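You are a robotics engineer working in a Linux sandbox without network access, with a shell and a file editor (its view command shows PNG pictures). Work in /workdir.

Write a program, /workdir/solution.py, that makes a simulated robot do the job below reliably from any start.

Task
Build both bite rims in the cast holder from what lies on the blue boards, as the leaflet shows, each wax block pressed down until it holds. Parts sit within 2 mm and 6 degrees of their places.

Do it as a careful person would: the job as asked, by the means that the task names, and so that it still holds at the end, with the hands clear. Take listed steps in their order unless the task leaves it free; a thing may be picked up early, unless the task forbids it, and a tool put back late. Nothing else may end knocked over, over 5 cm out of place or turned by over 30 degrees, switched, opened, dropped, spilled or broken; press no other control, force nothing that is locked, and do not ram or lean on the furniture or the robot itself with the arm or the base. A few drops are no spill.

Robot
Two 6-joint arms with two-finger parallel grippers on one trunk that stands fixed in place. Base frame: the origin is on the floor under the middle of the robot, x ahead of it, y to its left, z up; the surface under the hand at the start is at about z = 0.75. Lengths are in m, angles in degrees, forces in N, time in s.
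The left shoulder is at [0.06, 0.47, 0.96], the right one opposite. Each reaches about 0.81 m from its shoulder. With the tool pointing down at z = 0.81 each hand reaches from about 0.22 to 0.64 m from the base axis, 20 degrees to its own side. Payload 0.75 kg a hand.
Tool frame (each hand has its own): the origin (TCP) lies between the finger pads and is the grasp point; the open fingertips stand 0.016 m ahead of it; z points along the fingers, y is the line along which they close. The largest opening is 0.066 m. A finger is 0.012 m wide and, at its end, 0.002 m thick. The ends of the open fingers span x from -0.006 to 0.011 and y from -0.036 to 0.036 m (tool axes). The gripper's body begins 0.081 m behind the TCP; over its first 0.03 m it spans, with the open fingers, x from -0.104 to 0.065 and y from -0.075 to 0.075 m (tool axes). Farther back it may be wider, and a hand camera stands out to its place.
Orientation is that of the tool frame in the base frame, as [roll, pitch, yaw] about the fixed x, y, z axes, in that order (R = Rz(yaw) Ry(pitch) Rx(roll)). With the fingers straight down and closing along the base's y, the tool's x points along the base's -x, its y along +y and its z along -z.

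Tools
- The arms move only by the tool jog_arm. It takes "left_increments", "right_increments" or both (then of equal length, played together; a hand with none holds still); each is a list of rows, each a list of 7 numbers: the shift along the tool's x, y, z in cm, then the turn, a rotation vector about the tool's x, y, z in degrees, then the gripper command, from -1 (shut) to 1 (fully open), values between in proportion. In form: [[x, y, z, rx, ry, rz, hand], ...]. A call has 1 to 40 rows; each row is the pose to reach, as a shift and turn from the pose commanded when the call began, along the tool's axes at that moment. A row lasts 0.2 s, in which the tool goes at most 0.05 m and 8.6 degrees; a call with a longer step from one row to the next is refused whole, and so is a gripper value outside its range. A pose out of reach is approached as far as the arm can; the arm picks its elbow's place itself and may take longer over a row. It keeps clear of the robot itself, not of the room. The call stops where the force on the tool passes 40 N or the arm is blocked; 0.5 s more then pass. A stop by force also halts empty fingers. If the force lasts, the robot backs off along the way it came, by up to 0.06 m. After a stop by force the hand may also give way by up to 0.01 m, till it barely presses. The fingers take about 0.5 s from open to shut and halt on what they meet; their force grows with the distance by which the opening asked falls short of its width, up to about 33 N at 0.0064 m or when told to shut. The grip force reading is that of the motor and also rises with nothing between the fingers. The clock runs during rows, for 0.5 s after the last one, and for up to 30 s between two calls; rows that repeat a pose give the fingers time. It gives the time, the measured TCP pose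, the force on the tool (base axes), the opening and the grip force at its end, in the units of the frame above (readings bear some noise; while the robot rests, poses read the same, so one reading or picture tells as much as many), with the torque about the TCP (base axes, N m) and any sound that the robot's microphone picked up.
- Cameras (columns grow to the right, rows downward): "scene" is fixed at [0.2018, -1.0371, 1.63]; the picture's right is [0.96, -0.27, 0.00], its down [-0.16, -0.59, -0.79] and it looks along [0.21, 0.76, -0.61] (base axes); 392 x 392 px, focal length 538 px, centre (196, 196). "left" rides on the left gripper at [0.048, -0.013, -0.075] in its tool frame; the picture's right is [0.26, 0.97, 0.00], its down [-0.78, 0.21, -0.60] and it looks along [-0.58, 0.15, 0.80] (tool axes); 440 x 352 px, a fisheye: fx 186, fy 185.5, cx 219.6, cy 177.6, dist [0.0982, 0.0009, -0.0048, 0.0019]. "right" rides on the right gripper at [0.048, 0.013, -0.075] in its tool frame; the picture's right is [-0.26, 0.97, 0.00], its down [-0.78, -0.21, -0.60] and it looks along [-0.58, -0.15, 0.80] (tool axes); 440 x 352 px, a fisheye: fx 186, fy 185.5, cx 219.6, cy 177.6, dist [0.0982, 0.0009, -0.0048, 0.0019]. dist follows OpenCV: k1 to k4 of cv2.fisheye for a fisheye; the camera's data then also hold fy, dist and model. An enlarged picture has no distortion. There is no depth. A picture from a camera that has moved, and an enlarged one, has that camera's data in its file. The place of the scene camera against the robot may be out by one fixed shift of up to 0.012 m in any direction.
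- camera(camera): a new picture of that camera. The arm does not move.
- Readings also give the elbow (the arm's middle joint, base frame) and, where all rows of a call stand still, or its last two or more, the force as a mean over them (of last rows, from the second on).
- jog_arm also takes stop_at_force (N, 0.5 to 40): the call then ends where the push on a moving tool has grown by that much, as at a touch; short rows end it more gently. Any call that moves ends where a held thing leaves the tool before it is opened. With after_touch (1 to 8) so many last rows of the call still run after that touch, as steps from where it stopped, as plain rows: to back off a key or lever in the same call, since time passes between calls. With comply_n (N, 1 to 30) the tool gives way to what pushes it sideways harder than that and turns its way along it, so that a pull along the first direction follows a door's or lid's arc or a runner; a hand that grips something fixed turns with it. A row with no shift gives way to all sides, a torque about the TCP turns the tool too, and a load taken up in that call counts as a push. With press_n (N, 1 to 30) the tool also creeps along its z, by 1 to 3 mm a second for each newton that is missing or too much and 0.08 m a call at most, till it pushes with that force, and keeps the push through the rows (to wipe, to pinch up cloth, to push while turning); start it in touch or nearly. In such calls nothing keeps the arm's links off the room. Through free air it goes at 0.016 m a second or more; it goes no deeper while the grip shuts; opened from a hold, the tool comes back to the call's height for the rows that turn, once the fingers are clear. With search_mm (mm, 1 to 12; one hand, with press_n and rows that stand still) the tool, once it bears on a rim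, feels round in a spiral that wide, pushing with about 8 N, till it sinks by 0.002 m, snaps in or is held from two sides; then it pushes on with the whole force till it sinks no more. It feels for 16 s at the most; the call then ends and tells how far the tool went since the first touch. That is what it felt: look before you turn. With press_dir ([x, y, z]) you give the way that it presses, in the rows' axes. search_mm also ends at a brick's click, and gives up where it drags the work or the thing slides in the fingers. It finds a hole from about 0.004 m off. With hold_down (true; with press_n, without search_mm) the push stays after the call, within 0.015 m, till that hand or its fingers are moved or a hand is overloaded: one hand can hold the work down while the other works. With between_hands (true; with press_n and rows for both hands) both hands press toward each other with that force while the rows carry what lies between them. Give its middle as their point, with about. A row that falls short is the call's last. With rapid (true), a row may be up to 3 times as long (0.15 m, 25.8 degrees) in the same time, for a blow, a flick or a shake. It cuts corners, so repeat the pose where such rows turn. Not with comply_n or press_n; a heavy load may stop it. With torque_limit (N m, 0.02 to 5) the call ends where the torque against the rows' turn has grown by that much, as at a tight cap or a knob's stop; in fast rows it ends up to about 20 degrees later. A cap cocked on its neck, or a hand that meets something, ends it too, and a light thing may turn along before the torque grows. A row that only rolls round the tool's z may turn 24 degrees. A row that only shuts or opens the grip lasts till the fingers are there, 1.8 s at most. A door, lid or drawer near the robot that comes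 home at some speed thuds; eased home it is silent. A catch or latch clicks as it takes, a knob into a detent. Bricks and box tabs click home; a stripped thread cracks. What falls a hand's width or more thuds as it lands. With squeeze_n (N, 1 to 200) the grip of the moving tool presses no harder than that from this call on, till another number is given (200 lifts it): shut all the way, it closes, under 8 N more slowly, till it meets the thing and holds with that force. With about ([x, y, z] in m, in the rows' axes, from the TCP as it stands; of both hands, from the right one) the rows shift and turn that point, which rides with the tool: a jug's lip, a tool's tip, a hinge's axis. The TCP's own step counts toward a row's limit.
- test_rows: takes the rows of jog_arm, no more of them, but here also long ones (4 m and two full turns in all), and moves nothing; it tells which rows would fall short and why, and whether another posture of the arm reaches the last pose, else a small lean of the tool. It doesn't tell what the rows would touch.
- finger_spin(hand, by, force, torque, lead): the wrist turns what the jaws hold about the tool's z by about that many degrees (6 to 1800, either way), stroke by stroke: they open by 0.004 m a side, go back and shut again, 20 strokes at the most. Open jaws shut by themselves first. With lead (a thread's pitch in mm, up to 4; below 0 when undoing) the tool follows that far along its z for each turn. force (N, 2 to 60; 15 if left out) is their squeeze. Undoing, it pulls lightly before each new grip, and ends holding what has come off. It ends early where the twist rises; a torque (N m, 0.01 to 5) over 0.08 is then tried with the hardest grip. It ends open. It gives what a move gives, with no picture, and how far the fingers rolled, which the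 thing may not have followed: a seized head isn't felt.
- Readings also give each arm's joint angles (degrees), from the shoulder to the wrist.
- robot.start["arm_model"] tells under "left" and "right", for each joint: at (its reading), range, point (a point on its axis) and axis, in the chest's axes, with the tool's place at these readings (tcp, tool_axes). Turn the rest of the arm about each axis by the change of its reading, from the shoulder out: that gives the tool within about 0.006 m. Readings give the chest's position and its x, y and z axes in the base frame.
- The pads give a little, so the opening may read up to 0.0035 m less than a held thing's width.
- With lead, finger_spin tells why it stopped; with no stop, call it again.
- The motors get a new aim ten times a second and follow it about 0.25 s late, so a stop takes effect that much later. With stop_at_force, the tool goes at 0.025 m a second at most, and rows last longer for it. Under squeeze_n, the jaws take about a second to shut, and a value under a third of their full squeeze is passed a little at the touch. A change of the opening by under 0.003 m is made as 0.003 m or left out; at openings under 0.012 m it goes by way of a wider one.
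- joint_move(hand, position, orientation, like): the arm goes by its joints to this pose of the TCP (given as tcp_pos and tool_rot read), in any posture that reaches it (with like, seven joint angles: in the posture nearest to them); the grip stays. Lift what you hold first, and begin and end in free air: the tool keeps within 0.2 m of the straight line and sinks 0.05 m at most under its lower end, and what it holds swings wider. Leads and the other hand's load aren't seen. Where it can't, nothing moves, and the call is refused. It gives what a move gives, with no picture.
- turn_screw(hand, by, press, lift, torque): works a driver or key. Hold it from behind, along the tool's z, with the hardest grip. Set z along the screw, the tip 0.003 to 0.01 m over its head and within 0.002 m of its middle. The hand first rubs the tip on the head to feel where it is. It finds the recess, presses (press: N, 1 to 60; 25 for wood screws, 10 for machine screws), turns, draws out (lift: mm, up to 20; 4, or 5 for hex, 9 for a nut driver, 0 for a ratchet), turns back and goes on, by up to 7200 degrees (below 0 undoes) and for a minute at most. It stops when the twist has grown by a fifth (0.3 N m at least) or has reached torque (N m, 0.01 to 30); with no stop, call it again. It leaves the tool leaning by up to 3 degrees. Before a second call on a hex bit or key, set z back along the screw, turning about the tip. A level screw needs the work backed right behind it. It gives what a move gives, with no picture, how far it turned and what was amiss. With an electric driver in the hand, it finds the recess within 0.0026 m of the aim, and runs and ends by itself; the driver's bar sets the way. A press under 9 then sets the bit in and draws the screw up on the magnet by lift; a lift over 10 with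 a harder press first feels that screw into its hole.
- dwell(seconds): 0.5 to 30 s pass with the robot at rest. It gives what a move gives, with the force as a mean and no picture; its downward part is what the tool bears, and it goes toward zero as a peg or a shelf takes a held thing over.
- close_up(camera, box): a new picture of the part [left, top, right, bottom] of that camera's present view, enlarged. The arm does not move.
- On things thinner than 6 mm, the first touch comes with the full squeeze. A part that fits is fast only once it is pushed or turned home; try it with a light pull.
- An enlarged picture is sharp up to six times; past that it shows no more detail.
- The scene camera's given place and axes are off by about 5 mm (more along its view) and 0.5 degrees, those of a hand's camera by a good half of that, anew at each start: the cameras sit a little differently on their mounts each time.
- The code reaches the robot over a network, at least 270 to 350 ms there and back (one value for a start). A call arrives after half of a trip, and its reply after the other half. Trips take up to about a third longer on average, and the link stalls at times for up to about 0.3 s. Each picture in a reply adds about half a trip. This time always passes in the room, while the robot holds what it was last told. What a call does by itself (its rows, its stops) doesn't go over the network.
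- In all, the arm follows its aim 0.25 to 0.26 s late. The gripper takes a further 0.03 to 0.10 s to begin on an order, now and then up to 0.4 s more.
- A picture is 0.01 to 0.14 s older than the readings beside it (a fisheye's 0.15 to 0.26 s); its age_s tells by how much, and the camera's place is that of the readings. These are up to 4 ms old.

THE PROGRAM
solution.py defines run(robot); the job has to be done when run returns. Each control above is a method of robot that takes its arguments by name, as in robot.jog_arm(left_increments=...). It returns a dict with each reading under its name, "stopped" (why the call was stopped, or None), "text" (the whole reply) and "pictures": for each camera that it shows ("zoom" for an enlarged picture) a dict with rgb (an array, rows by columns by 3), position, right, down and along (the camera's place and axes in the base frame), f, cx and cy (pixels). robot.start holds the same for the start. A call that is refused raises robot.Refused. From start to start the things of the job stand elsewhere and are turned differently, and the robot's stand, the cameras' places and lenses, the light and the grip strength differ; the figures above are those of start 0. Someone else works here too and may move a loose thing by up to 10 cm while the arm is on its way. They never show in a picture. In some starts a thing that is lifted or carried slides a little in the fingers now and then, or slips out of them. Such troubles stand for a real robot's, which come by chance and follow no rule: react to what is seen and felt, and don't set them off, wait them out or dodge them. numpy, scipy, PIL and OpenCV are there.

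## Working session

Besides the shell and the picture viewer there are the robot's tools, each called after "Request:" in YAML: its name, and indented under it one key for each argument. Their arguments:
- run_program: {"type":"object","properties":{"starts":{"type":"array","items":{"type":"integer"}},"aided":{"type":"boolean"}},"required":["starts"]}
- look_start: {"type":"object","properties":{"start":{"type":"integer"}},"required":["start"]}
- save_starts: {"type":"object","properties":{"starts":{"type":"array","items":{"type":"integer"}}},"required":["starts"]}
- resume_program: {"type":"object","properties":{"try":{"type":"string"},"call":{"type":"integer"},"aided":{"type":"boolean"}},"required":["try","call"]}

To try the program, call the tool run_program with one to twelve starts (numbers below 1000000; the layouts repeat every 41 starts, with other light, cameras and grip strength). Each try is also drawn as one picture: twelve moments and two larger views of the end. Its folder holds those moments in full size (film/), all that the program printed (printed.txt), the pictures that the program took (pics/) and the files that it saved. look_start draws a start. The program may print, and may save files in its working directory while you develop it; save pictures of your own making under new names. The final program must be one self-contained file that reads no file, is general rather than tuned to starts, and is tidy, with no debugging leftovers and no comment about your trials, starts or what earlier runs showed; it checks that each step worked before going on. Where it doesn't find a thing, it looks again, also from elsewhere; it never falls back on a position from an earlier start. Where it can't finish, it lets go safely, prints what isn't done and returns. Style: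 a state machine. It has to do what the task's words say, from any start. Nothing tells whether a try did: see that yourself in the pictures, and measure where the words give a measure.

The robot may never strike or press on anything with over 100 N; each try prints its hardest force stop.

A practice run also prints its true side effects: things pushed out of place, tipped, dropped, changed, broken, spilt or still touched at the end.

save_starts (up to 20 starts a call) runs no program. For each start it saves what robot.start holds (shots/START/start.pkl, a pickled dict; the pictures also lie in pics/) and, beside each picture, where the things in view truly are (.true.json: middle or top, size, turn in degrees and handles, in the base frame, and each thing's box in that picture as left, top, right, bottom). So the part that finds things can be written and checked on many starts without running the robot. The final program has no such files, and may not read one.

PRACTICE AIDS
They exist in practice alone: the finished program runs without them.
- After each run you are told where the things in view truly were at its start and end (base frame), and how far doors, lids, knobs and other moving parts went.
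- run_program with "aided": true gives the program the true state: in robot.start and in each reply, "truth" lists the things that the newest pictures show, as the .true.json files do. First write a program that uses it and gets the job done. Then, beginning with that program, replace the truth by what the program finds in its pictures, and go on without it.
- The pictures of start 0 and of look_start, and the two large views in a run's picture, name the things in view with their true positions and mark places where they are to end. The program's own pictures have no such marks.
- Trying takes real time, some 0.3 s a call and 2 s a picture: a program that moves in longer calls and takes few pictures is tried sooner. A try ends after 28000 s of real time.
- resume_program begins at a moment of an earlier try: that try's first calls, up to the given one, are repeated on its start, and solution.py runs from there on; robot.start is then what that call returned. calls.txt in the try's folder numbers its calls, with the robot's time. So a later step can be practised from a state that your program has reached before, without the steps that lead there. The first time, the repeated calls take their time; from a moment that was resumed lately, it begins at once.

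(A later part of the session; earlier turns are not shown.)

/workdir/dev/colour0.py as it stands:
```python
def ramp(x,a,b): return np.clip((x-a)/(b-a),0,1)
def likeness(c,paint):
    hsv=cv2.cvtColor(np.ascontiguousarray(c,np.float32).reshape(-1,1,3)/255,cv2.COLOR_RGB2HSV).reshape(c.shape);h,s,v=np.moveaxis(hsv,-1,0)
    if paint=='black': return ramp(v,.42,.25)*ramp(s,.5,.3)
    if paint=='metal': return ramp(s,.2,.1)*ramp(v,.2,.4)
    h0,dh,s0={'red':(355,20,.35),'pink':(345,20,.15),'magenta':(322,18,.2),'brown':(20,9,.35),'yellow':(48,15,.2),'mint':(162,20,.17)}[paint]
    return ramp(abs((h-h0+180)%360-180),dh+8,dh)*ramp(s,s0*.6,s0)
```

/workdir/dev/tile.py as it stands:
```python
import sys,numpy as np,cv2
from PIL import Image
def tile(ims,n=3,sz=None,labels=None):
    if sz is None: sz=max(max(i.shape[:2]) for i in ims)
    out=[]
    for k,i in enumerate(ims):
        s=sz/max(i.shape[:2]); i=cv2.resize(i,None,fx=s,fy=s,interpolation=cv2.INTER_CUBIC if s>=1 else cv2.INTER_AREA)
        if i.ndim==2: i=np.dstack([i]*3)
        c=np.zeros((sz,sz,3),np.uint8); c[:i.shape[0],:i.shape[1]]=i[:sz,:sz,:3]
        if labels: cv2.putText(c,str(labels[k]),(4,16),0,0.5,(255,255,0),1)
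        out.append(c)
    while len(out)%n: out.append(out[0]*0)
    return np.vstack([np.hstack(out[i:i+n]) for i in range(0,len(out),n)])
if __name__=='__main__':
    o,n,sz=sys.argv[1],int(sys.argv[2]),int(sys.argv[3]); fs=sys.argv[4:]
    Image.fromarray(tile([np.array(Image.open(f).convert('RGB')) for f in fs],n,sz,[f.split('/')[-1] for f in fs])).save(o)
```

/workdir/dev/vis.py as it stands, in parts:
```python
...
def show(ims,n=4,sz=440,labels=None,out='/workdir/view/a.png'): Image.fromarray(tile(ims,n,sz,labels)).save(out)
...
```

View /workdir/view/a.png

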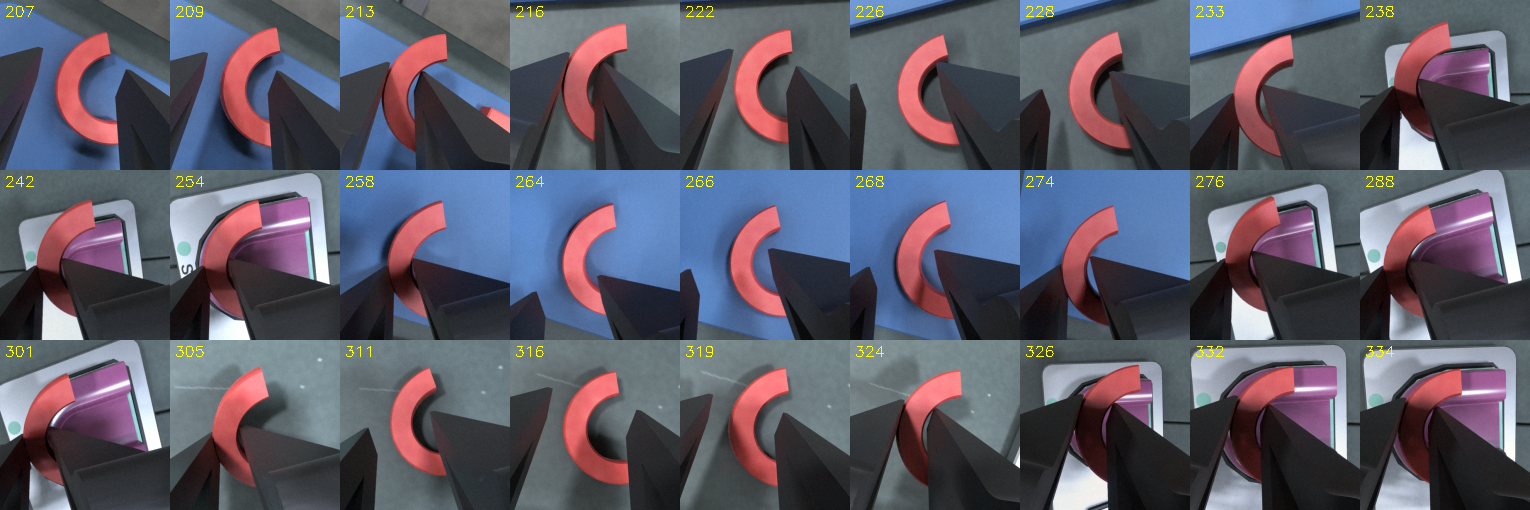

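Request:
run_program:
  starts: [205,207,208,210,212,213,215,216,217,218,220,221]
  aided: false

```text
start 205: the program ran to its end; ended at 1027 s after 478 calls; force stops 0; side effects: none; picture: runs/029_start205/film.png
truly, at the start (base frame, m): twin cast holder middle [0.395, -0.041, 0.758], turned 169.0 degrees; mint upper jaw cast middle [0.518, 0.297, 0.766], turned 4.0 degrees; upper baseplate middle [0.404, 0.167, 0.763], turned 33.0 degrees; yellow lower jaw cast middle [0.458, -0.357, 0.774], turned 17.0 degrees; lower baseplate middle [0.329, -0.312, 0.763], turned -84.0 degrees; curved wax block middle [0.545, -0.027, 0.756], turned -147.0 degrees; straight red wax block middle [0.513, 0.185, 0.764], turned -16.0 degrees; straight red wax block middle [0.516, -0.102, 0.756], turned -15.0 degrees; straight pink wax block middle [0.648, -0.227, 0.756], turned -6.0 degrees; straight pink wax block middle [0.382, -0.33, 0.764], turned 44.0 degrees; left bite rim board middle [0.421, 0.174, 0.754], turned -86.0 degrees; right bite rim board middle [0.412, -0.271, 0.754], turned -93.0 degrees; brass flame snuffer middle [0.577, 0.092, 0.756], turned -100.0 degrees; green mixing bowl middle [0.63, 0.26, 0.788], turned -90.0 degrees; plaster mixing spatula middle [0.683, 0.141, 0.755], turned -28.0 degrees; yellow note middle [0.742, -0.432, 1.027], turned -90.0 degrees
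truly, at the end (base frame, m): twin cast holder middle [0.395, -0.041, 0.758], turned 169.0 degrees; mint upper jaw cast middle [0.44, -0.05, 0.773], turned 168.0 degrees; upper baseplate middle [0.44, -0.048, 0.782], turned 168.0 degrees; yellow lower jaw cast middle [0.351, -0.032, 0.778], turned 168.0 degrees; lower baseplate middle [0.351, -0.035, 0.782], turned 167.0 degrees; curved wax block middle [0.442, -0.037, 0.793], turned 169.0 degrees; straight red wax block middle [0.417, -0.059, 0.793], turned 169.0 degrees; straight red wax block middle [0.456, -0.067, 0.793], turned -13.0 degrees; straight pink wax block middle [0.368, -0.047, 0.793], turned -14.0 degrees; straight pink wax block middle [0.33, -0.039, 0.793], turned 169.0 degrees; right bite rim board middle [0.412, -0.271, 0.754], turned -93.0 degrees; kitchen scale tare button middle [0.594, 0.375, 0.769], slid to -0.0 (shut 0.0, open 0.002); left bite rim board middle [0.421, 0.174, 0.754], turned -86.0 degrees; mint cast with wax rim middle [0.632, -0.638, 0.766], turned -88.0 degrees; yellow note middle [0.742, -0.432, 1.027], turned -90.0 degrees; green mixing bowl middle [0.631, 0.26, 0.788], turned -90.0 degrees
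truly, parts that move: kitchen scale tare button slides from 0 (shut) to 2 (open) mm: -0 at the start, -0 to -0 on the way, -0 at the end; tooth case lid turns from 0 (shut) to 150 (open) degrees: -0 at the start, -0 to -0 on the way, -0 at the end; top bench drawer unit drawer slides from 0 (shut) to 495 (open) mm: 0 at the start, 0 to 0 on the way, 0 at the end; articulator upper arm turns from 0 (shut) to 115 (open) degrees: -0 at the start, -0 to -0 on the way, -0 at the end
Setback in choose: the second pink block has not been found
Setback in choose: the second pink block has not been found
Both bite rims are built.

start 207: the program ran to its end; ended at 968 s after 418 calls; force stops 0; side effects: none; picture: runs/029_start207/film.png
truly, at the start (base frame, m): twin cast holder middle [0.406, 0.12, 0.758], turned -63.0 degrees; mint upper jaw cast middle [0.297, 0.507, 0.765], turned 153.0 degrees; upper baseplate middle [0.382, 0.377, 0.763], turned 89.0 degrees; yellow lower jaw cast middle [0.279, 0.186, 0.766], turned -89.0 degrees; lower baseplate middle [0.348, -0.083, 0.763], turned -31.0 degrees; curved wax block middle [0.282, 0.302, 0.764], turned -24.0 degrees; straight red wax block middle [0.419, 0.445, 0.764], turned -69.0 degrees; straight red wax block middle [0.482, 0.363, 0.756], turned -157.0 degrees; straight pink wax block middle [0.38, -0.234, 0.755], turned 93.0 degrees; straight pink wax block middle [0.474, -0.171, 0.764], turned 58.0 degrees; right bite rim board middle [0.434, -0.124, 0.754], turned -93.0 degrees; left bite rim board middle [0.348, 0.376, 0.754], turned -91.0 degrees; brass flame snuffer middle [0.527, 0.292, 0.756], turned -100.0 degrees; green mixing bowl middle [0.58, 0.46, 0.788], turned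 -90.0 degrees; plaster mixing spatula middle [0.633, 0.341, 0.755], turned -28.0 degrees; black phone middle [0.713, -0.08, 0.829], turned -46.0 degrees
truly, at the end (base frame, m): twin cast holder middle [0.406, 0.12, 0.758], turned -63.0 degrees; mint upper jaw cast middle [0.385, 0.161, 0.773], turned -63.0 degrees; upper baseplate middle [0.383, 0.16, 0.782], turned -63.0 degrees; yellow lower jaw cast middle [0.427, 0.08, 0.778], turned -64.0 degrees; lower baseplate middle [0.431, 0.081, 0.782], turned -64.0 degrees; curved wax block middle [0.374, 0.155, 0.793], turned -63.0 degrees; straight red wax block middle [0.406, 0.149, 0.793], turned 116.0 degrees; straight red wax block middle [0.388, 0.184, 0.793], turned -63.0 degrees; straight pink wax block middle [0.429, 0.102, 0.793], turned -62.0 degrees; straight pink wax block middle [0.447, 0.067, 0.793], turned 118.0 degrees; left bite rim board middle [0.348, 0.376, 0.754], turned -91.0 degrees; kitchen scale tare button middle [0.544, 0.575, 0.769], slid to -0.0 (shut 0.0, open 0.002); green mixing bowl middle [0.58, 0.46, 0.788], turned -90.0 degrees; mint cast with wax rim middle [0.583, -0.437, 0.766], turned -88.0 degrees; brass flame snuffer middle [0.527, 0.292, 0.756], turned -100.0 degrees; steel wax spatula middle [0.577, -0.576, 0.754], turned 94.0 degrees
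truly, parts that move: kitchen scale tare button slides from 0 (shut) to 2 (open) mm: -0 at the start, -0 to -0 on the way, -0 at the end; tooth case lid turns from 0 (shut) to 150 (open) degrees: -0 at the start, -0 to -0 on the way, -0 at the end; tooth case lid turns from 0 (shut) to 150 (open) degrees: -0 at the start, -0 to -0 on the way, -0 at the end; tooth case lid turns from 0 (shut) to 150 (open) degrees: -0 at the start, -0 to -0 on the way, -0 at the end; top bench drawer unit drawer slides from 0 (shut) to 495 (open) mm: 0 at the start, 0 to 0 on the way, 0 at the end; articulator upper arm turns from 0 (shut) to 115 (open) degrees: -0 at the start, -0 to -0 on the way, -0 at the end; second bench drawer unit drawer slides from 0 (shut) to 495 (open) mm: 0 at the start, 0 to 0 on the way, 0 at the end
Setback in approach: the first pink block is not where it was expected
Both bite rims are built.

start 208: the program ran to its end; ended at 857 s after 376 calls; force stops 0; side effects: none; picture: runs/029_start208/film.png
truly, at the start (base frame, m): twin cast holder middle [0.522, -0.046, 0.758], turned -93.0 degrees; mint upper jaw cast middle [0.496, 0.319, 0.767], turned 54.0 degrees; upper baseplate middle [0.373, 0.392, 0.755], turned 63.0 degrees; yellow lower jaw cast middle [0.55, -0.271, 0.766], turned -134.0 degrees; lower baseplate middle [0.36, -0.342, 0.763], turned -10.0 degrees; curved wax block middle [0.425, -0.024, 0.756], turned -166.0 degrees; straight red wax block middle [0.41, 0.036, 0.756], turned 162.0 degrees; straight red wax block middle [0.337, 0.034, 0.756], turned 115.0 degrees; straight pink wax block middle [0.415, -0.084, 0.756], turned 127.0 degrees; straight pink wax block middle [0.358, -0.067, 0.756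], turned -9.0 degrees; left bite rim board middle [0.396, 0.211, 0.754], turned -91.0 degrees; brass flame snuffer middle [0.577, 0.142, 0.756], turned -100.0 degrees; right bite rim board middle [0.411, -0.272, 0.754], turned -90.0 degrees; green mixing bowl middle [0.63, 0.31, 0.788], turned -90.0 degrees; plaster mixing spatula middle [0.683, 0.191, 0.755], turned -28.0 degrees
truly, at the end (base frame, m): twin cast holder middle [0.522, -0.046, 0.758], turned -93.0 degrees; mint upper jaw cast middle [0.524, -0.001, 0.773], turned -94.0 degrees; upper baseplate middle [0.522, -0.001, 0.782], turned -95.0 degrees; yellow lower jaw cast middle [0.519, -0.091, 0.778], turned -92.0 degrees; lower baseplate middle [0.522, -0.092, 0.782], turned -92.0 degrees; curved wax block middle [0.512, 0.0, 0.793], turned -94.0 degrees; straight red wax block middle [0.539, 0.017, 0.793], turned -94.0 degrees; straight red wax block middle [0.536, -0.022, 0.793], turned 86.0 degrees; straight pink wax block middle [0.531, -0.072, 0.793], turned 88.0 degrees; straight pink wax block middle [0.53, -0.111, 0.793], turned -93.0 degrees; right bite rim board middle [0.411, -0.272, 0.754], turned -90.0 degrees; left bite rim board middle [0.396, 0.211, 0.754], turned -91.0 degrees; mint cast with wax rim middle [0.632, -0.588, 0.766], turned -88.0 degrees; green mixing bowl middle [0.63, 0.31, 0.788], turned -90.0 degrees; beige note middle [0.743, -0.497, 1.012], turned -90.0 degrees; kitchen scale middle [0.68, 0.48, 0.759], turned -90.0 degrees
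truly, parts that move: top bench drawer unit drawer slides from 0 (shut) to 495 (open) mm: 0 at the start, 0 to 0 on the way, 0 at the end; kitchen scale tare button slides from 0 (shut) to 2 (open) mm: -0 at the start, -0 to -0 on the way, -0 at the end; tooth case lid turns from 0 (shut) to 150 (open) degrees: -0 at the start, -0 to -0 on the way, -0 at the end; articulator upper arm turns from 0 (shut) to 115 (open) degrees: -0 at the start, -0 to -0 on the way, -0 at the end
Setback in approach: the yellow cast is not where it was expected
Setback in carry: the right arm was stopped: stopped in row 10 (right hand): the held thing left the tool; the commanded pose is now the measured one
Both bite rims are built.

start 210: the program ran to its end; ended at 1523 s after 606 calls; force stops 0; side effects: none; picture: runs/029_start210/film.png
truly, at the start (base frame, m): twin cast holder middle [0.59, 0.075, 0.758], turned 84.0 degrees; mint upper jaw cast middle [0.53, 0.397, 0.768], turned 92.0 degrees; upper baseplate middle [0.545, 0.312, 0.763], turned -158.0 degrees; yellow lower jaw cast middle [0.551, -0.312, 0.766], turned 107.0 degrees; lower baseplate middle [0.434, -0.28, 0.759], turned -115.0 degrees; curved wax block middle [0.456, 0.04, 0.756], turned -90.0 degrees; straight red wax block middle [0.413, 0.189, 0.764], turned -148.0 degrees; straight red wax block middle [0.497, -0.005, 0.756], turned 149.0 degrees; straight pink wax block middle [0.345, -0.223, 0.756], turned 127.0 degrees; straight pink wax block middle [0.592, -0.216, 0.756], turned -172.0 degrees; left bite rim board middle [0.462, 0.286, 0.754], turned -88.0 degrees; right bite rim board middle [0.472, -0.157, 0.754], turned -88.0 degrees; brass flame snuffer middle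 [0.627, 0.242, 0.756], turned -100.0 degrees; plaster mixing spatula middle [0.733, 0.291, 0.755], turned -28.0 degrees; green mixing bowl middle [0.68, 0.41, 0.788], turned -90.0 degrees
truly, at the end (base frame, m): twin cast holder middle [0.59, 0.075, 0.758], turned 84.0 degrees; mint upper jaw cast middle [0.584, 0.031, 0.773], turned 84.0 degrees; upper baseplate middle [0.586, 0.031, 0.782], turned 85.0 degrees; yellow lower jaw cast middle [0.594, 0.12, 0.778], turned 85.0 degrees; lower baseplate middle [0.591, 0.12, 0.782], turned 85.0 degrees; curved wax block middle [0.597, 0.03, 0.793], turned 83.0 degrees; straight red wax block middle [0.573, 0.052, 0.793], turned -95.0 degrees; straight red wax block middle [0.569, 0.013, 0.793], turned -96.0 degrees; straight pink wax block middle [0.581, 0.101, 0.793], turned 83.0 degrees; straight pink wax block middle [0.585, 0.14, 0.793], turned 85.0 degrees; left bite rim board middle [0.462, 0.286, 0.754], turned -88.0 degrees; kitchen scale tare button middle [0.644, 0.525, 0.769], slid to -0.0 (shut 0.0, open 0.002); right bite rim board middle [0.472, -0.157, 0.754], turned -88.0 degrees; green mixing bowl middle [0.68, 0.41, 0.788], turned -90.0 degrees
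truly, parts that move: kitchen scale tare button slides from 0 (shut) to 2 (open) mm: -0 at the start, -0 to -0 on the way, -0 at the end; top bench drawer unit drawer slides from 0 (shut) to 495 (open) mm: 0 at the start, 0 to 0 on the way, 0 at the end; articulator upper arm turns from 0 (shut) to 115 (open) degrees: -0 at the start, -0 to -0 on the way, -0 at the end; second bench drawer unit drawer slides from 0 (shut) to 495 (open) mm: 0 at the start, 0 to 0 on the way, 0 at the end; tooth case lid turns from 0 (shut) to 150 (open) degrees: -0 at the start, -0 to -0 on the way, -0 at the end
Setback in grasp: the first red block is not where it was expected
Both bite rims are built.

start 212: the program ran to its end; ended at 995 s after 450 calls; force stops 1, the hardest at 40 N; side effects: none; picture: runs/029_start212/film.png
truly, at the start (base frame, m): twin cast holder middle [0.418, 0.129, 0.758], turned -43.0 degrees; mint upper jaw cast middle [0.305, 0.455, 0.769], turned -49.0 degrees; upper baseplate middle [0.248, 0.143, 0.755], turned -180.0 degrees; yellow lower jaw cast middle [0.276, 0.226, 0.771], turned -175.0 degrees; lower baseplate middle [0.455, -0.184, 0.755], turned 93.0 degrees; curved wax block middle [0.213, 0.374, 0.762], turned 80.0 degrees; straight red wax block middle [0.389, 0.505, 0.756], turned 101.0 degrees; straight red wax block middle [0.209, 0.263, 0.756], turned 151.0 degrees; straight pink wax block middle [0.389, -0.145, 0.764], turned 164.0 degrees; straight pink wax block middle [0.232, 0.053, 0.756], turned -50.0 degrees; right bite rim board middle [0.304, -0.112, 0.754], turned -90.0 degrees; black phone middle [0.663, -0.08, 0.829], turned -46.0 degrees; left bite rim board middle [0.315, 0.35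, 0.754], turned -90.0 degrees; brass flame snuffer middle [0.477, 0.292, 0.756], turned -100.0 degrees; white plastic dish middle [0.655, -0.214, 1.067], turned -90.0 degrees; green mixing bowl middle [0.53, 0.46, 0.788], turned -90.0 degrees
truly, at the end (base frame, m): twin cast holder middle [0.418, 0.129, 0.758], turned -43.0 degrees; mint upper jaw cast middle [0.385, 0.16, 0.773], turned -43.0 degrees; upper baseplate middle [0.384, 0.158, 0.782], turned -43.0 degrees; yellow lower jaw cast middle [0.45, 0.098, 0.778], turned -44.0 degrees; lower baseplate middle [0.452, 0.101, 0.782], turned -44.0 degrees; curved wax block middle [0.377, 0.15, 0.793], turned -43.0 degrees; straight red wax block middle [0.38, 0.183, 0.793], turned -43.0 degrees; straight red wax block middle [0.409, 0.156, 0.793], turned 137.0 degrees; straight pink wax block middle [0.472, 0.093, 0.793], turned -43.0 degrees; straight pink wax block middle [0.444, 0.12, 0.793], turned 136.0 degrees; left bite rim board middle [0.317, 0.349, 0.754], turned -90.0 degrees; green mixing bowl middle [0.53, 0.46, 0.788], turned -90.0 degrees; kitchen scale tare button middle [0.494, 0.575, 0.769], slid to -0.0 (shut 0.0, open 0.002); cream note middle [0.635, -0.428, 1.012], turned -90.0 degrees; steel wax spatula middle [0.527, -0.576, 0.754], turned 94.0 degrees; brass flame snuffer middle [0.477, 0.292, 0.756], turned -100.0 degrees
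truly, parts that move: kitchen scale tare button slides from 0 (shut) to 2 (open) mm: -0 at the start, -0 to -0 on the way, -0 at the end; tooth case lid turns from 0 (shut) to 150 (open) degrees: -0 at the start, -0 to -0 on the way, -0 at the end; articulator upper arm turns from 0 (shut) to 115 (open) degrees: -0 at the start, -0 to -0 on the way, -0 at the end
Setback in grasp: the left arm was stopped: stopped in row 9 (left hand): the force on the tool passed its limit at 40 N (the readings are from after the stop); the commanded pose is now the measured one
Both bite rims are built.

start 213: the program ran to its end; ended at 877 s after 405 calls; force stops 0; side effects: none; picture: runs/029_start213/film.png
truly, at the start (base frame, m): twin cast holder middle [0.475, 0.017, 0.758], turned -76.0 degrees; mint upper jaw cast middle [0.519, 0.36, 0.767], turned -71.0 degrees; upper baseplate middle [0.456, 0.202, 0.763], turned -90.0 degrees; yellow lower jaw cast middle [0.646, -0.13, 0.766], turned -169.0 degrees; lower baseplate middle [0.499, -0.267, 0.763], turned 16.0 degrees; curved wax block middle [0.369, 0.413, 0.756], turned -166.0 degrees; straight red wax block middle [0.393, 0.296, 0.764], turned 89.0 degrees; straight red wax block middle [0.322, 0.031, 0.756], turned -149.0 degrees; straight pink wax block middle [0.373, 0.006, 0.756], turned 48.0 degrees; straight pink wax block middle [0.327, -0.063, 0.756], turned -45.0 degrees; right bite rim board middle [0.414, -0.201, 0.754], turned -90.0 degrees; left bite rim board middle [0.415, 0.25, 0.754], turned -90.0 degrees; brass flame snuffer middle [0.577, 0.192, 0.756], turned -100.0 degrees
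truly, at the end (base frame, m): twin cast holder middle [0.475, 0.017, 0.758], turned -76.0 degrees; mint upper jaw cast middle [0.465, 0.061, 0.773], turned -77.0 degrees; upper baseplate middle [0.463, 0.061, 0.782], turned -77.0 degrees; yellow lower jaw cast middle [0.486, -0.027, 0.778], turned -76.0 degrees; lower baseplate middle [0.489, -0.026, 0.782], turned -76.0 degrees; curved wax block middle [0.452, 0.058, 0.793], turned -77.0 degrees; straight red wax block middle [0.482, 0.045, 0.793], turned 104.0 degrees; straight red wax block middle [0.474, 0.083, 0.793], turned 102.0 degrees; straight pink wax block middle [0.492, -0.005, 0.793], turned -77.0 degrees; straight pink wax block middle [0.502, -0.043, 0.793], turned 104.0 degrees; left bite rim board middle [0.415, 0.25, 0.754], turned -90.0 degrees; kitchen scale tare button middle [0.594, 0.475, 0.769], slid to -0.0 (shut 0.0, open 0.002); right bite rim board middle [0.414, -0.201, 0.754], turned -90.0 degrees; green mixing bowl middle [0.63, 0.36, 0.788], turned -90.0 degrees; mint cast with wax rim middle [0.632, -0.538, 0.766], turned -88.0 degrees; cream note middle [0.735, -0.528, 1.012], turned -90.0 degrees
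truly, parts that move: kitchen scale tare button slides from 0 (shut) to 2 (open) mm: -0 at the start, -0 to -0 on the way, -0 at the end; top bench drawer unit drawer slides from 0 (shut) to 495 (open) mm: 0 at the start, 0 to 0 on the way, 0 at the end; tooth case lid turns from 0 (shut) to 150 (open) degrees: -0 at the start, -0 to -0 on the way, -0 at the end; articulator upper arm turns from 0 (shut) to 115 (open) degrees: -0 at the start, -0 to -0 on the way, -0 at the end; second bench drawer unit drawer slides from 0 (shut) to 495 (open) mm: 0 at the start, 0 to 0 on the way, 0 at the end
Setback in approach: the second red block is not where it was expected
Both bite rims are built.

start 215: the program ran to its end; ended at 978 s after 422 calls; force stops 0; side effects: none; picture: runs/029_start215/film.png
truly, at the start (base frame, m): twin cast holder middle [0.485, -0.013, 0.758], turned -84.0 degrees; mint upper jaw cast middle [0.436, 0.377, 0.761], turned -176.0 degrees; upper baseplate middle [0.368, 0.171, 0.763], turned 55.0 degrees; yellow lower jaw cast middle [0.644, -0.177, 0.766], turned -143.0 degrees; lower baseplate middle [0.344, -0.157, 0.763], turned 12.0 degrees; curved wax block middle [0.36, -0.044, 0.756], turned -154.0 degrees; straight red wax block middle [0.487, 0.258, 0.764], turned 26.0 degrees; straight red wax block middle [0.376, 0.015, 0.756], turned -93.0 degrees; straight pink wax block middle [0.342, 0.054, 0.756], turned 117.0 degrees; straight pink wax block middle [0.316, -0.357, 0.755], turned -122.0 degrees; left bite rim board middle [0.421, 0.204, 0.754], turned -91.0 degrees; right bite rim board middle [0.405, -0.247, 0.754], turned -90.0 degrees; brass flame snuffer middle [0.577, 0.142, 0.756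], turned -100.0 degrees; green mixing bowl middle [0.63, 0.31, 0.788], turned -90.0 degrees; kitchen scale tare button middle [0.594, 0.425, 0.769], slid to -0.0 (shut 0.0, open 0.002); plaster mixing spatula middle [0.683, 0.191, 0.755], turned -28.0 degrees
truly, at the end (base frame, m): twin cast holder middle [0.485, -0.013, 0.758], turned -84.0 degrees; mint upper jaw cast middle [0.48, 0.033, 0.773], turned -84.0 degrees; upper baseplate middle [0.478, 0.033, 0.782], turned -84.0 degrees; yellow lower jaw cast middle [0.49, -0.057, 0.778], turned -83.0 degrees; lower baseplate middle [0.492, -0.057, 0.782], turned -84.0 degrees; curved wax block middle [0.467, 0.032, 0.793], turned -85.0 degrees; straight red wax block middle [0.495, 0.015, 0.793], turned 96.0 degrees; straight red wax block middle [0.491, 0.054, 0.793], turned -84.0 degrees; straight pink wax block middle [0.498, -0.037, 0.793], turned 96.0 degrees; straight pink wax block middle [0.502, -0.076, 0.793], turned 96.0 degrees; right bite rim board middle [0.405, -0.247, 0.754], turned -90.0 degrees; kitchen scale tare button middle [0.594, 0.425, 0.769], slid to -0.0 (shut 0.0, open 0.002); left bite rim board middle [0.421, 0.204, 0.754], turned -91.0 degrees; green mixing bowl middle [0.63, 0.31, 0.788], turned -90.0 degrees; mint cast with wax rim middle [0.633, -0.587, 0.766], turned -88.0 degrees; beige note middle [0.743, -0.497, 1.012], turned -90.0 degrees
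truly, parts that move: kitchen scale tare button slides from 0 (shut) to 2 (open) mm: -0 at the start, -0 to -0 on the way, -0 at the end; tooth case lid turns from 0 (shut) to 150 (open) degrees: -0 at the start, -0 to -0 on the way, -0 at the end; top bench drawer unit drawer slides from 0 (shut) to 495 (open) mm: 0 at the start, 0 to 0 on the way, 0 at the end; articulator upper arm turns from 0 (shut) to 115 (open) degrees: -0 at the start, -0 to -0 on the way, -0 at the end; second bench drawer unit drawer slides from 0 (shut) to 495 (open) mm: 0 at the start, 0 to 0 on the way, 0 at the end
Setback in grasp: the upper baseplate is not where it was expected
Both bite rims are built.

start 216: the program ran to its end; ended at 1046 s after 453 calls; force stops 0; side effects: none; picture: runs/029_start216/film.png
truly, at the start (base frame, m): twin cast holder middle [0.503, 0.058, 0.758], turned -89.0 degrees; mint upper jaw cast middle [0.4, 0.323, 0.769], turned -64.0 degrees; upper baseplate middle [0.342, 0.142, 0.755], turned 113.0 degrees; yellow lower jaw cast middle [0.319, -0.246, 0.774], turned -34.0 degrees; lower baseplate middle [0.372, -0.04, 0.761], turned -166.0 degrees; curved wax block middle [0.401, 0.487, 0.756], turned 106.0 degrees; straight red wax block middle [0.4, 0.07, 0.756], turned -50.0 degrees; straight red wax block middle [0.482, -0.061, 0.764], turned -136.0 degrees; straight pink wax block middle [0.315, -0.145, 0.764], turned 77.0 degrees; straight pink wax block middle [0.49, -0.14, 0.762], turned -88.0 degrees; right bite rim board middle [0.391, -0.149, 0.754], turned -90.0 degrees; left bite rim board middle [0.398, 0.304, 0.754], turned -90.0 degrees; brass flame snuffer middle [0.577, 0.242, 0.756], turned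 -100.0 degrees; plaster mixing spatula middle [0.683, 0.291, 0.755], turned -28.0 degrees; green mixing bowl middle [0.63, 0.41, 0.788], turned -90.0 degrees; yellow note middle [0.742, -0.282, 1.027], turned -90.0 degrees
truly, at the end (base frame, m): twin cast holder middle [0.503, 0.058, 0.758], turned -89.0 degrees; mint upper jaw cast middle [0.503, 0.104, 0.773], turned -89.0 degrees; upper baseplate middle [0.501, 0.104, 0.782], turned -89.0 degrees; yellow lower jaw cast middle [0.505, 0.013, 0.778], turned -90.0 degrees; lower baseplate middle [0.508, 0.014, 0.782], turned -89.0 degrees; curved wax block middle [0.49, 0.104, 0.793], turned -89.0 degrees; straight red wax block middle [0.517, 0.085, 0.793], turned 91.0 degrees; straight red wax block middle [0.516, 0.124, 0.793], turned -90.0 degrees; straight pink wax block middle [0.517, -0.006, 0.793], turned -90.0 degrees; straight pink wax block middle [0.516, 0.033, 0.793], turned 92.0 degrees; left bite rim board middle [0.398, 0.304, 0.754], turned -90.0 degrees; kitchen scale tare button middle [0.594, 0.525, 0.769], slid to -0.0 (shut 0.0, open 0.002); green mixing bowl middle [0.63, 0.41, 0.788], turned -90.0 degrees; mint cast with wax rim middle [0.633, -0.487, 0.766], turned -88.0 degrees; right bite rim board middle [0.391, -0.149, 0.754], turned -90.0 degrees; brass flame snuffer middle [0.577, 0.242, 0.756], turned -100.0 degrees
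truly, parts that move: kitchen scale tare button slides from 0 (shut) to 2 (open) mm: -0 at the start, -0 to -0 on the way, -0 at the end; top bench drawer unit drawer slides from 0 (shut) to 495 (open) mm: 0 at the start, 0 to 0 on the way, 0 at the end; tooth case lid turns from 0 (shut) to 150 (open) degrees: -0 at the start, -0 to -0 on the way, -0 at the end; articulator upper arm turns from 0 (shut) to 115 (open) degrees: -0 at the start, -0 to -0 on the way, -0 at the end
Setback in approach: the lower baseplate is not where it was expected
Both bite rims are built.

start 217: the program ran to its end; ended at 843 s after 381 calls; force stops 0; side effects: none; picture: runs/029_start217/film.png
truly, at the start (base frame, m): twin cast holder middle [0.507, 0.027, 0.758], turned -88.0 degrees; mint upper jaw cast middle [0.494, 0.215, 0.769], turned 103.0 degrees; upper baseplate middle [0.352, 0.197, 0.763], turned 152.0 degrees; yellow lower jaw cast middle [0.379, -0.015, 0.766], turned -40.0 degrees; lower baseplate middle [0.422, -0.32, 0.759], turned -154.0 degrees; curved wax block middle [0.452, 0.426, 0.756], turned -39.0 degrees; straight red wax block middle [0.324, 0.102, 0.756], turned 2.0 degrees; straight red wax block middle [0.407, 0.08, 0.756], turned -19.0 degrees; straight pink wax block middle [0.366, -0.122, 0.756], turned 80.0 degrees; straight pink wax block middle [0.338, -0.218, 0.756], turned -147.0 degrees; left bite rim board middle [0.415, 0.25, 0.754], turned -90.0 degrees; right bite rim board middle [0.516, -0.215, 0.754], turned -101.0 degrees; brass flame snuffer middle [0.577, 0.192, 0.756], turned -100.0 degrees; plaster mixing spatula middle [0.683, 0.241, 0.755], turned -28.0 degrees; green mixing bowl middle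 [0.63, 0.36, 0.788], turned -90.0 degrees
truly, at the end (base frame, m): twin cast holder middle [0.507, 0.027, 0.758], turned -88.0 degrees; mint upper jaw cast middle [0.505, 0.072, 0.773], turned -88.0 degrees; upper baseplate middle [0.503, 0.072, 0.782], turned -89.0 degrees; yellow lower jaw cast middle [0.508, -0.019, 0.778], turned -88.0 degrees; lower baseplate middle [0.511, -0.019, 0.782], turned -89.0 degrees; curved wax block middle [0.492, 0.072, 0.793], turned -90.0 degrees; straight red wax block middle [0.519, 0.053, 0.793], turned 92.0 degrees; straight red wax block middle [0.518, 0.092, 0.793], turned 91.0 degrees; straight pink wax block middle [0.519, -0.038, 0.793], turned -88.0 degrees; straight pink wax block middle [0.518, 0.001, 0.793], turned 91.0 degrees; left bite rim board middle [0.415, 0.25, 0.754], turned -90.0 degrees; green mixing bowl middle [0.63, 0.36, 0.788], turned -90.0 degrees; mint cast with wax rim middle [0.633, -0.537, 0.766], turned -88.0 degrees; right bite rim board middle [0.516, -0.215, 0.754], turned -101.0 degrees; cream note middle [0.735, -0.528, 1.012], turned -90.0 degrees; beige note middle [0.743, -0.447, 1.012], turned -90.0 degrees
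truly, parts that move: kitchen scale tare button slides from 0 (shut) to 2 (open) mm: -0 at the start, -0 to -0 on the way, -0 at the end; tooth case lid turns from 0 (shut) to 150 (open) degrees: -0 at the start, -0 to -0 on the way, -0 at the end; top bench drawer unit drawer slides from 0 (shut) to 495 (open) mm: 0 at the start, 0 to 0 on the way, 0 at the end; articulator upper arm turns from 0 (shut) to 115 (open) degrees: -0 at the start, -0 to -0 on the way, -0 at the end
Both bite rims are built.

start 218: the program ran to its end; ended at 920 s after 401 calls; force stops 0; side effects: none; picture: runs/029_start218/film.png
truly, at the start (base frame, m): twin cast holder middle [0.37, 0.173, 0.758], turned 174.0 degrees; mint upper jaw cast middle [0.435, 0.427, 0.769], turned 6.0 degrees; upper baseplate middle [0.297, 0.293, 0.763], turned 5.0 degrees; yellow lower jaw cast middle [0.467, -0.05, 0.773], turned -168.0 degrees; lower baseplate middle [0.397, -0.224, 0.761], turned -21.0 degrees; curved wax block middle [0.368, 0.546, 0.756], turned 19.0 degrees; straight red wax block middle [0.301, 0.518, 0.756], turned 88.0 degrees; straight red wax block middle [0.442, 0.063, 0.756], turned -97.0 degrees; straight pink wax block middle [0.425, 0.016, 0.756], turned 102.0 degrees; straight pink wax block middle [0.259, -0.162, 0.756], turned -58.0 degrees; right bite rim board middle [0.369, -0.117, 0.754], turned -88.0 degrees; left bite rim board middle [0.367, 0.345, 0.754], turned -90.0 degrees; green mixing bowl middle [0.58, 0.46, 0.788], turned -90.0 degrees; kitchen scale tare button middle [0.544, 0.575, 0.769], slid to -0.0 (shut 0.0, open 0.002); brass flame snuffer middle [0.527, 0.292, 0.756], turned -100.0 degrees; plaster mixing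 spatula middle [0.633, 0.341, 0.755], turned -28.0 degrees
truly, at the end (base frame, m): twin cast holder middle [0.37, 0.173, 0.758], turned 174.0 degrees; mint upper jaw cast middle [0.415, 0.168, 0.773], turned 173.0 degrees; upper baseplate middle [0.415, 0.17, 0.782], turned 173.0 degrees; yellow lower jaw cast middle [0.325, 0.178, 0.778], turned 174.0 degrees; lower baseplate middle [0.325, 0.174, 0.782], turned 174.0 degrees; curved wax block middle [0.416, 0.18, 0.793], turned 175.0 degrees; straight red wax block middle [0.433, 0.152, 0.793], turned 175.0 degrees; straight red wax block middle [0.394, 0.157, 0.793], turned 174.0 degrees; straight pink wax block middle [0.343, 0.164, 0.793], turned -5.0 degrees; straight pink wax block middle [0.304, 0.168, 0.793], turned -6.0 degrees; left bite rim board middle [0.367, 0.345, 0.754], turned -90.0 degrees; kitchen scale tare button middle [0.544, 0.575, 0.769], slid to -0.0 (shut 0.0, open 0.002); green mixing bowl middle [0.58, 0.46, 0.788], turned -90.0 degrees; mint cast with wax rim middle [0.583, -0.438, 0.766], turned -88.0 degrees; brass flame snuffer middle [0.527, 0.292, 0.756], turned -100.0 degrees; steel wax spatula middle [0.577, -0.576, 0.754], turned 94.0 degrees
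truly, parts that move: kitchen scale tare button slides from 0 (shut) to 2 (open) mm: -0 at the start, -0 to -0 on the way, -0 at the end; tooth case lid turns from 0 (shut) to 150 (open) degrees: -0 at the start, -0 to -0 on the way, -0 at the end; tooth case lid turns from 0 (shut) to 150 (open) degrees: -0 at the start, -0 to -0 on the way, -0 at the end; tooth case lid turns from 0 (shut) to 150 (open) degrees: -0 at the start, -0 to -0 on the way, -0 at the end; top bench drawer unit drawer slides from 0 (shut) to 495 (open) mm: 0 at the start, 0 to 0 on the way, 0 at the end; articulator upper arm turns from 0 (shut) to 115 (open) degrees: -0 at the start, -0 to -0 on the way, -0 at the end; second bench drawer unit drawer slides from 0 (shut) to 495 (open) mm: 0 at the start, 0 to 0 on the way, 0 at the end
Setback in grasp: the second red block is not where it was expected
Both bite rims are built.

start 220: the program ran to its end; ended at 1106 s after 468 calls; force stops 0; side effects: none; picture: runs/029_start220/film.png
truly, at the start (base frame, m): twin cast holder middle [0.543, 0.028, 0.758], turned -92.0 degrees; mint upper jaw cast middle [0.485, 0.372, 0.769], turned -177.0 degrees; upper baseplate middle [0.337, -0.037, 0.755], turned 68.0 degrees; yellow lower jaw cast middle [0.48, -0.348, 0.766], turned -10.0 degrees; lower baseplate middle [0.431, -0.041, 0.755], turned -28.0 degrees; curved wax block middle [0.398, 0.235, 0.764], turned -57.0 degrees; straight red wax block middle [0.305, 0.247, 0.756], turned 25.0 degrees; straight red wax block middle [0.363, 0.414, 0.756], turned 51.0 degrees; straight pink wax block middle [0.546, -0.13, 0.756], turned -52.0 degrees; straight pink wax block middle [0.426, -0.266, 0.764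], turned -43.0 degrees; right bite rim board middle [0.395, -0.199, 0.754], turned -88.0 degrees; left bite rim board middle [0.434, 0.275, 0.754], turned -93.0 degrees
truly, at the end (base frame, m): twin cast holder middle [0.543, 0.028, 0.758], turned -92.0 degrees; mint upper jaw cast middle [0.544, 0.074, 0.773], turned -92.0 degrees; upper baseplate middle [0.542, 0.074, 0.782], turned -92.0 degrees; yellow lower jaw cast middle [0.541, -0.016, 0.778], turned -92.0 degrees; lower baseplate middle [0.544, -0.017, 0.782], turned -92.0 degrees; curved wax block middle [0.531, 0.074, 0.793], turned -91.0 degrees; straight red wax block middle [0.557, 0.054, 0.793], turned -92.0 degrees; straight red wax block middle [0.558, 0.093, 0.793], turned -93.0 degrees; straight pink wax block middle [0.552, 0.002, 0.793], turned -90.0 degrees; straight pink wax block middle [0.551, -0.037, 0.793], turned 89.0 degrees; left bite rim board middle [0.434, 0.275, 0.754], turned -93.0 degrees; kitchen scale tare button middle [0.594, 0.475, 0.769], slid to -0.0 (shut 0.0, open 0.002); right bite rim board middle [0.397, -0.198, 0.754], turned -88.0 degrees; green mixing bowl middle [0.63, 0.36, 0.788], turned -90.0 degrees; mint cast with wax rim middle [0.632, -0.538, 0.766], turned -88.0 degrees; cream note middle [0.735, -0.528, 1.012], turned -90.0 degrees
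truly, parts that move: kitchen scale tare button slides from 0 (shut) to 2 (open) mm: -0 at the start, -0 to -0 on the way, -0 at the end; tooth case lid turns from 0 (shut) to 150 (open) degrees: -0 at the start, -0 to -0 on the way, -0 at the end; top bench drawer unit drawer slides from 0 (shut) to 495 (open) mm: 0 at the start, 0 to 0 on the way, 0 at the end; articulator upper arm turns from 0 (shut) to 115 (open) degrees: -0 at the start, -0 to -0 on the way, -0 at the end; second bench drawer unit drawer slides from 0 (shut) to 495 (open) mm: 0 at the start, 0 to 0 on the way, 0 at the end; tooth case lid turns from 0 (shut) to 150 (open) degrees: -0 at the start, -0 to -0 on the way, -0 at the end; tooth case lid turns from 0 (shut) to 150 (open) degrees: -0 at the start, -0 to -0 on the way, -0 at the end
Setback in approach: the lower baseplate is not where it was expected
Both bite rims are built.

start 221: the program ran to its end; ended at 879 s after 396 calls; force stops 0; side effects: none; picture: runs/029_start221/film.png
truly, at the start (base frame, m): twin cast holder middle [0.443, 0.008, 0.758], turned -77.0 degrees; mint upper jaw cast middle [0.385, 0.248, 0.769], turned -73.0 degrees; upper baseplate middle [0.379, 0.434, 0.755], turned 128.0 degrees; yellow lower jaw cast middle [0.301, -0.108, 0.77], turned 162.0 degrees; lower baseplate middle [0.485, -0.264, 0.759], turned -153.0 degrees; curved wax block middle [0.418, 0.153, 0.763], turned 59.0 degrees; straight red wax block middle [0.342, 0.153, 0.764], turned 25.0 degrees; straight red wax block middle [0.289, 0.239, 0.764], turned 93.0 degrees; straight pink wax block middle [0.276, 0.038, 0.756], turned -95.0 degrees; straight pink wax block middle [0.325, 0.007, 0.756],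 turned 28.0 degrees; right bite rim board middle [0.368, -0.24, 0.754], turned -91.0 degrees; left bite rim board middle [0.365, 0.25, 0.754], turned -90.0 degrees; brass flame snuffer middle [0.527, 0.192, 0.756], turned -100.0 degrees; green mixing bowl middle [0.58, 0.36, 0.788], turned -90.0 degrees; black phone middle [0.713, -0.18, 0.829], turned -46.0 degrees; plaster mixing spatula middle [0.633, 0.241, 0.755], turned -28.0 degrees
truly, at the end (base frame, m): twin cast holder middle [0.443, 0.008, 0.758], turned -77.0 degrees; mint upper jaw cast middle [0.433, 0.053, 0.773], turned -77.0 degrees; upper baseplate middle [0.431, 0.052, 0.782], turned -77.0 degrees; yellow lower jaw cast middle [0.453, -0.036, 0.778], turned -77.0 degrees; lower baseplate middle [0.455, -0.035, 0.782], turned -78.0 degrees; curved wax block middle [0.42, 0.05, 0.793], turned -77.0 degrees; straight red wax block middle [0.442, 0.075, 0.793], turned 102.0 degrees; straight red wax block middle [0.45, 0.037, 0.793], turned -77.0 degrees; straight pink wax block middle [0.459, -0.015, 0.793], turned -79.0 degrees; straight pink wax block middle [0.467, -0.053, 0.793], turned -77.0 degrees; left bite rim board middle [0.365, 0.25, 0.754], turned -90.0 degrees; right bite rim board middle [0.368, -0.24, 0.754], turned -91.0 degrees; green mixing bowl middle [0.58, 0.36, 0.788], turned -90.0 degrees; mint cast with wax rim middle [0.582, -0.538, 0.766], turned -88.0 degrees; cream note middle [0.685, -0.528, 1.012], turned -90.0 degrees; beige note middle [0.693, -0.447, 1.012], turned -90.0 degrees
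truly, parts that move: kitchen scale tare button slides from 0 (shut) to 2 (open) mm: -0 at the start, -0 to -0 on the way, -0 at the end; tooth case lid turns from 0 (shut) to 150 (open) degrees: -0 at the start, -0 to -0 on the way, -0 at the end; tooth case lid turns from 0 (shut) to 150 (open) degrees: -0 at the start, -0 to -0 on the way, -0 at the end; tooth case lid turns from 0 (shut) to 150 (open) degrees: -0 at the start, -0 to -0 on the way, -0 at the end; tooth case lid turns from 0 (shut) to 150 (open) degrees: -0 at the start, -0 to -0 on the way, -0 at the end; top bench drawer unit drawer slides from 0 (shut) to 495 (open) mm: 0 at the start, 0 to 0 on the way, 0 at the end; articulator upper arm turns from 0 (shut) to 115 (open) degrees: -0 at the start, -0 to -0 on the way, -0 at the end; second bench drawer unit drawer slides from 0 (shut) to 495 (open) mm: 0 at the start, 0 to 0 on the way, 0 at the end
Setback in approach: the mint cast is not where it was expected
Both bite rims are built.
```

```bash
cd /workdir/dev; OMP_NUM_THREADS=1 python ends.py <<'E'
205:395 -41 169,395 -41 169,440 -50 168,440 -48 168,351 -32 168,351 -35 167,442 -37 169,417 -59 169,456 -67 -13,368 -47 -14,330 -39 169
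207:406 120 -63,406 120 -63,385 161 -63,383 160 -63,427 80 -64,431 81 -64,374 155 -63,406 149 116,388 184 -63,429 102 -62,447 67 118
208:522 -46 -93,522 -46 -93,524 -1 -94,522 -1 -95,519 -91 -92,522 -92 -92,512 0 -94,539 17 -94,536 -22 86,531 -72 88,530 -111 -93
210:590 75 84,590 75 84,584 31 84,586 31 85,594 120 85,591 120 85,597 30 83,573 52 -95,569 13 -96,581 101 83,585 140 85
212:418 129 -43,418 129 -43,385 160 -43,384 158 -43,450 98 -44,452 101 -44,377 150 -43,380 183 -43,409 156 137,472 93 -43,444 120 136
213:475 17 -76,475 17 -76,465 61 -77,463 61 -77,486 -27 -76,489 -26 -76,452 58 -77,482 45 104,474 83 102,492 -5 -77,502 -43 104
215:485 -13 -84,485 -13 -84,480 33 -84,478 33 -84,490 -57 -83,492 -57 -84,467 32 -85,495 15 96,491 54 -84,498 -37 96,502 -76 96
216:503 58 -89,503 58 -89,503 104 -89,501 104 -89,505 13 -90,508 14 -89,490 104 -89,517 85 91,516 124 -90,517 -6 -90,516 33 92
217:507 27 -88,507 27 -88,505 72 -88,503 72 -89,508 -19 -88,511 -19 -89,492 72 -90,519 53 92,518 92 91,519 -38 -88,518 1 91
218:370 173 174,370 173 174,415 168 173,415 170 173,325 178 174,325 174 174,416 180 175,433 152 175,394 157 174,343 164 -5,304 168 -6
220:543 28 -92,543 28 -92,544 74 -92,542 74 -92,541 -16 -92,544 -17 -92,531 74 -91,557 54 -92,558 93 -93,552 2 -90,551 -37 89
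221:443 8 -77,443 8 -77,433 53 -77,431 52 -77,453 -36 -77,455 -35 -78,420 50 -77,442 75 102,450 37 -77,459 -15 -79,467 -53 -77
E
cat > wholepics.py <<'E'
from vis import *
ims=[];lab=[]
for d in sorted(glob.glob(f'/workdir/runs/{sys.argv[1]}_start*')):
    wide=max(int(os.path.basename(f)[:3]) for f in glob.glob(d+'/pics/*t.png'))
    f=min(f for f in glob.glob(d+'/pics/*zoom*.png') if int(os.path.basename(f)[:3])>wide)
    ims.append(np.array(Image.open(f).convert('RGB')));lab.append(d.split('_')[-1])
show(ims,4,380,lab)
E
OMP_NUM_THREADS=1 python wholepics.py 029
```

```text
205 0.9/1 | 0.7/0 0.6/1 | 0.4/1 0.7/0 | 0.2/1 0.5/2 | 0.8/1 0.8/0 | 0.5/1 | 0.6/1 1.0/2 | 0.4/1 0.4/3 | 0.5/2 1.0/0  holder moved 0 mm 0 deg
207 1.1/0 | 0.8/0 1.5/0 | 0.8/0 0.8/0 | 0.3/0 1.3/0 | 0.9/1 0.9/1 | 0.5/1 | 1.3/0 1.8/1 | 0.9/2 1.3/1 | 0.2/2 1.8/1  holder moved 0 mm 0 deg
208 0.5/1 | 0.6/1 1.0/2 | 0.9/1 0.4/1 | 0.0/1 0.7/1 | 0.5/1 1.6/1 | 0.7/1 | 0.9/0 1.2/1 | 0.9/0 1.1/1 | 0.8/1 0.1/0  holder moved 0 mm 0 deg
210 1.4/0 | 0.6/1 1.1/1 | 0.1/2 1.2/1 | 0.0/1 0.7/0 | 0.7/0 1.1/1 | 0.6/1 | 0.3/0 0.5/1 | 0.4/2 0.7/1 | 0.5/0 0.5/1  holder moved 0 mm 0 deg
212 0.3/0 | 0.9/0 0.7/0 | 0.5/0 0.8/0 | 0.6/0 0.5/0 | 0.3/0 0.7/0 | 1.1/1 | 0.8/0 1.1/1 | 0.5/0 0.5/1 | 0.5/1 1.0/0  holder moved 0 mm 0 deg
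213 0.8/1 | 0.7/0 0.7/1 | 0.6/0 0.4/1 | 0.5/1 1.0/2 | 0.6/1 0.5/0 | 0.4/0 | 0.2/0 0.1/0 | 0.3/1 0.3/1 | 0.4/0 0.4/0  holder moved 0 mm 0 deg
215 1.3/0 | 0.6/0 1.7/0 | 0.2/1 1.9/1 | 0.3/0 1.9/0 | 0.4/0 1.6/0 | 0.8/1 | 1.1/1 1.0/0 | 0.2/0 1.0/0 | 0.6/0 1.1/0  holder moved 0 mm 0 deg
216 1.2/0 | 0.6/0 1.0/0 | 0.2/0 1.2/0 | 0.3/1 1.4/1 | 0.3/0 1.2/0 | 1.1/1 | 1.0/1 1.4/0 | 0.6/1 1.2/1 | 0.9/1 1.5/1  holder moved 0 mm 0 deg
217 0.5/0 | 0.6/1 1.1/1 | 0.2/1 1.2/2 | 0.3/0 0.8/1 | 0.3/1 1.1/0 | 1.2/0 | 0.1/1 1.4/1 | 1.0/0 1.5/1 | 0.6/1 1.9/0  holder moved 0 mm 0 deg
218 0.3/1 | 0.6/0 0.4/1 | 0.9/2 0.5/1 | 0.7/2 0.5/1 | 0.2/1 0.6/0 | 0.5/0 | 1.0/0 0.5/0 | 0.5/1 0.5/1 | 0.9/0 0.9/0  holder moved 0 mm 0 deg
220 1.2/0 | 0.6/0 1.6/0 | 0.4/1 1.4/1 | 0.1/1 1.7/1 | 0.3/0 1.3/0 | 1.1/0 | 0.9/0 0.6/0 | 0.9/2 1.5/2 | 0.6/1 1.2/1  holder moved 0 mm 0 deg
221 1.1/0 | 0.9/0 0.7/0 | 0.6/0 1.3/0 | 0.8/1 1.1/1 | 0.6/0 1.3/0 | 0.3/0 | 1.1/1 1.2/1 | 0.7/1 1.1/2 | 0.7/1 1.8/0  holder moved 0 mm 0 deg
```

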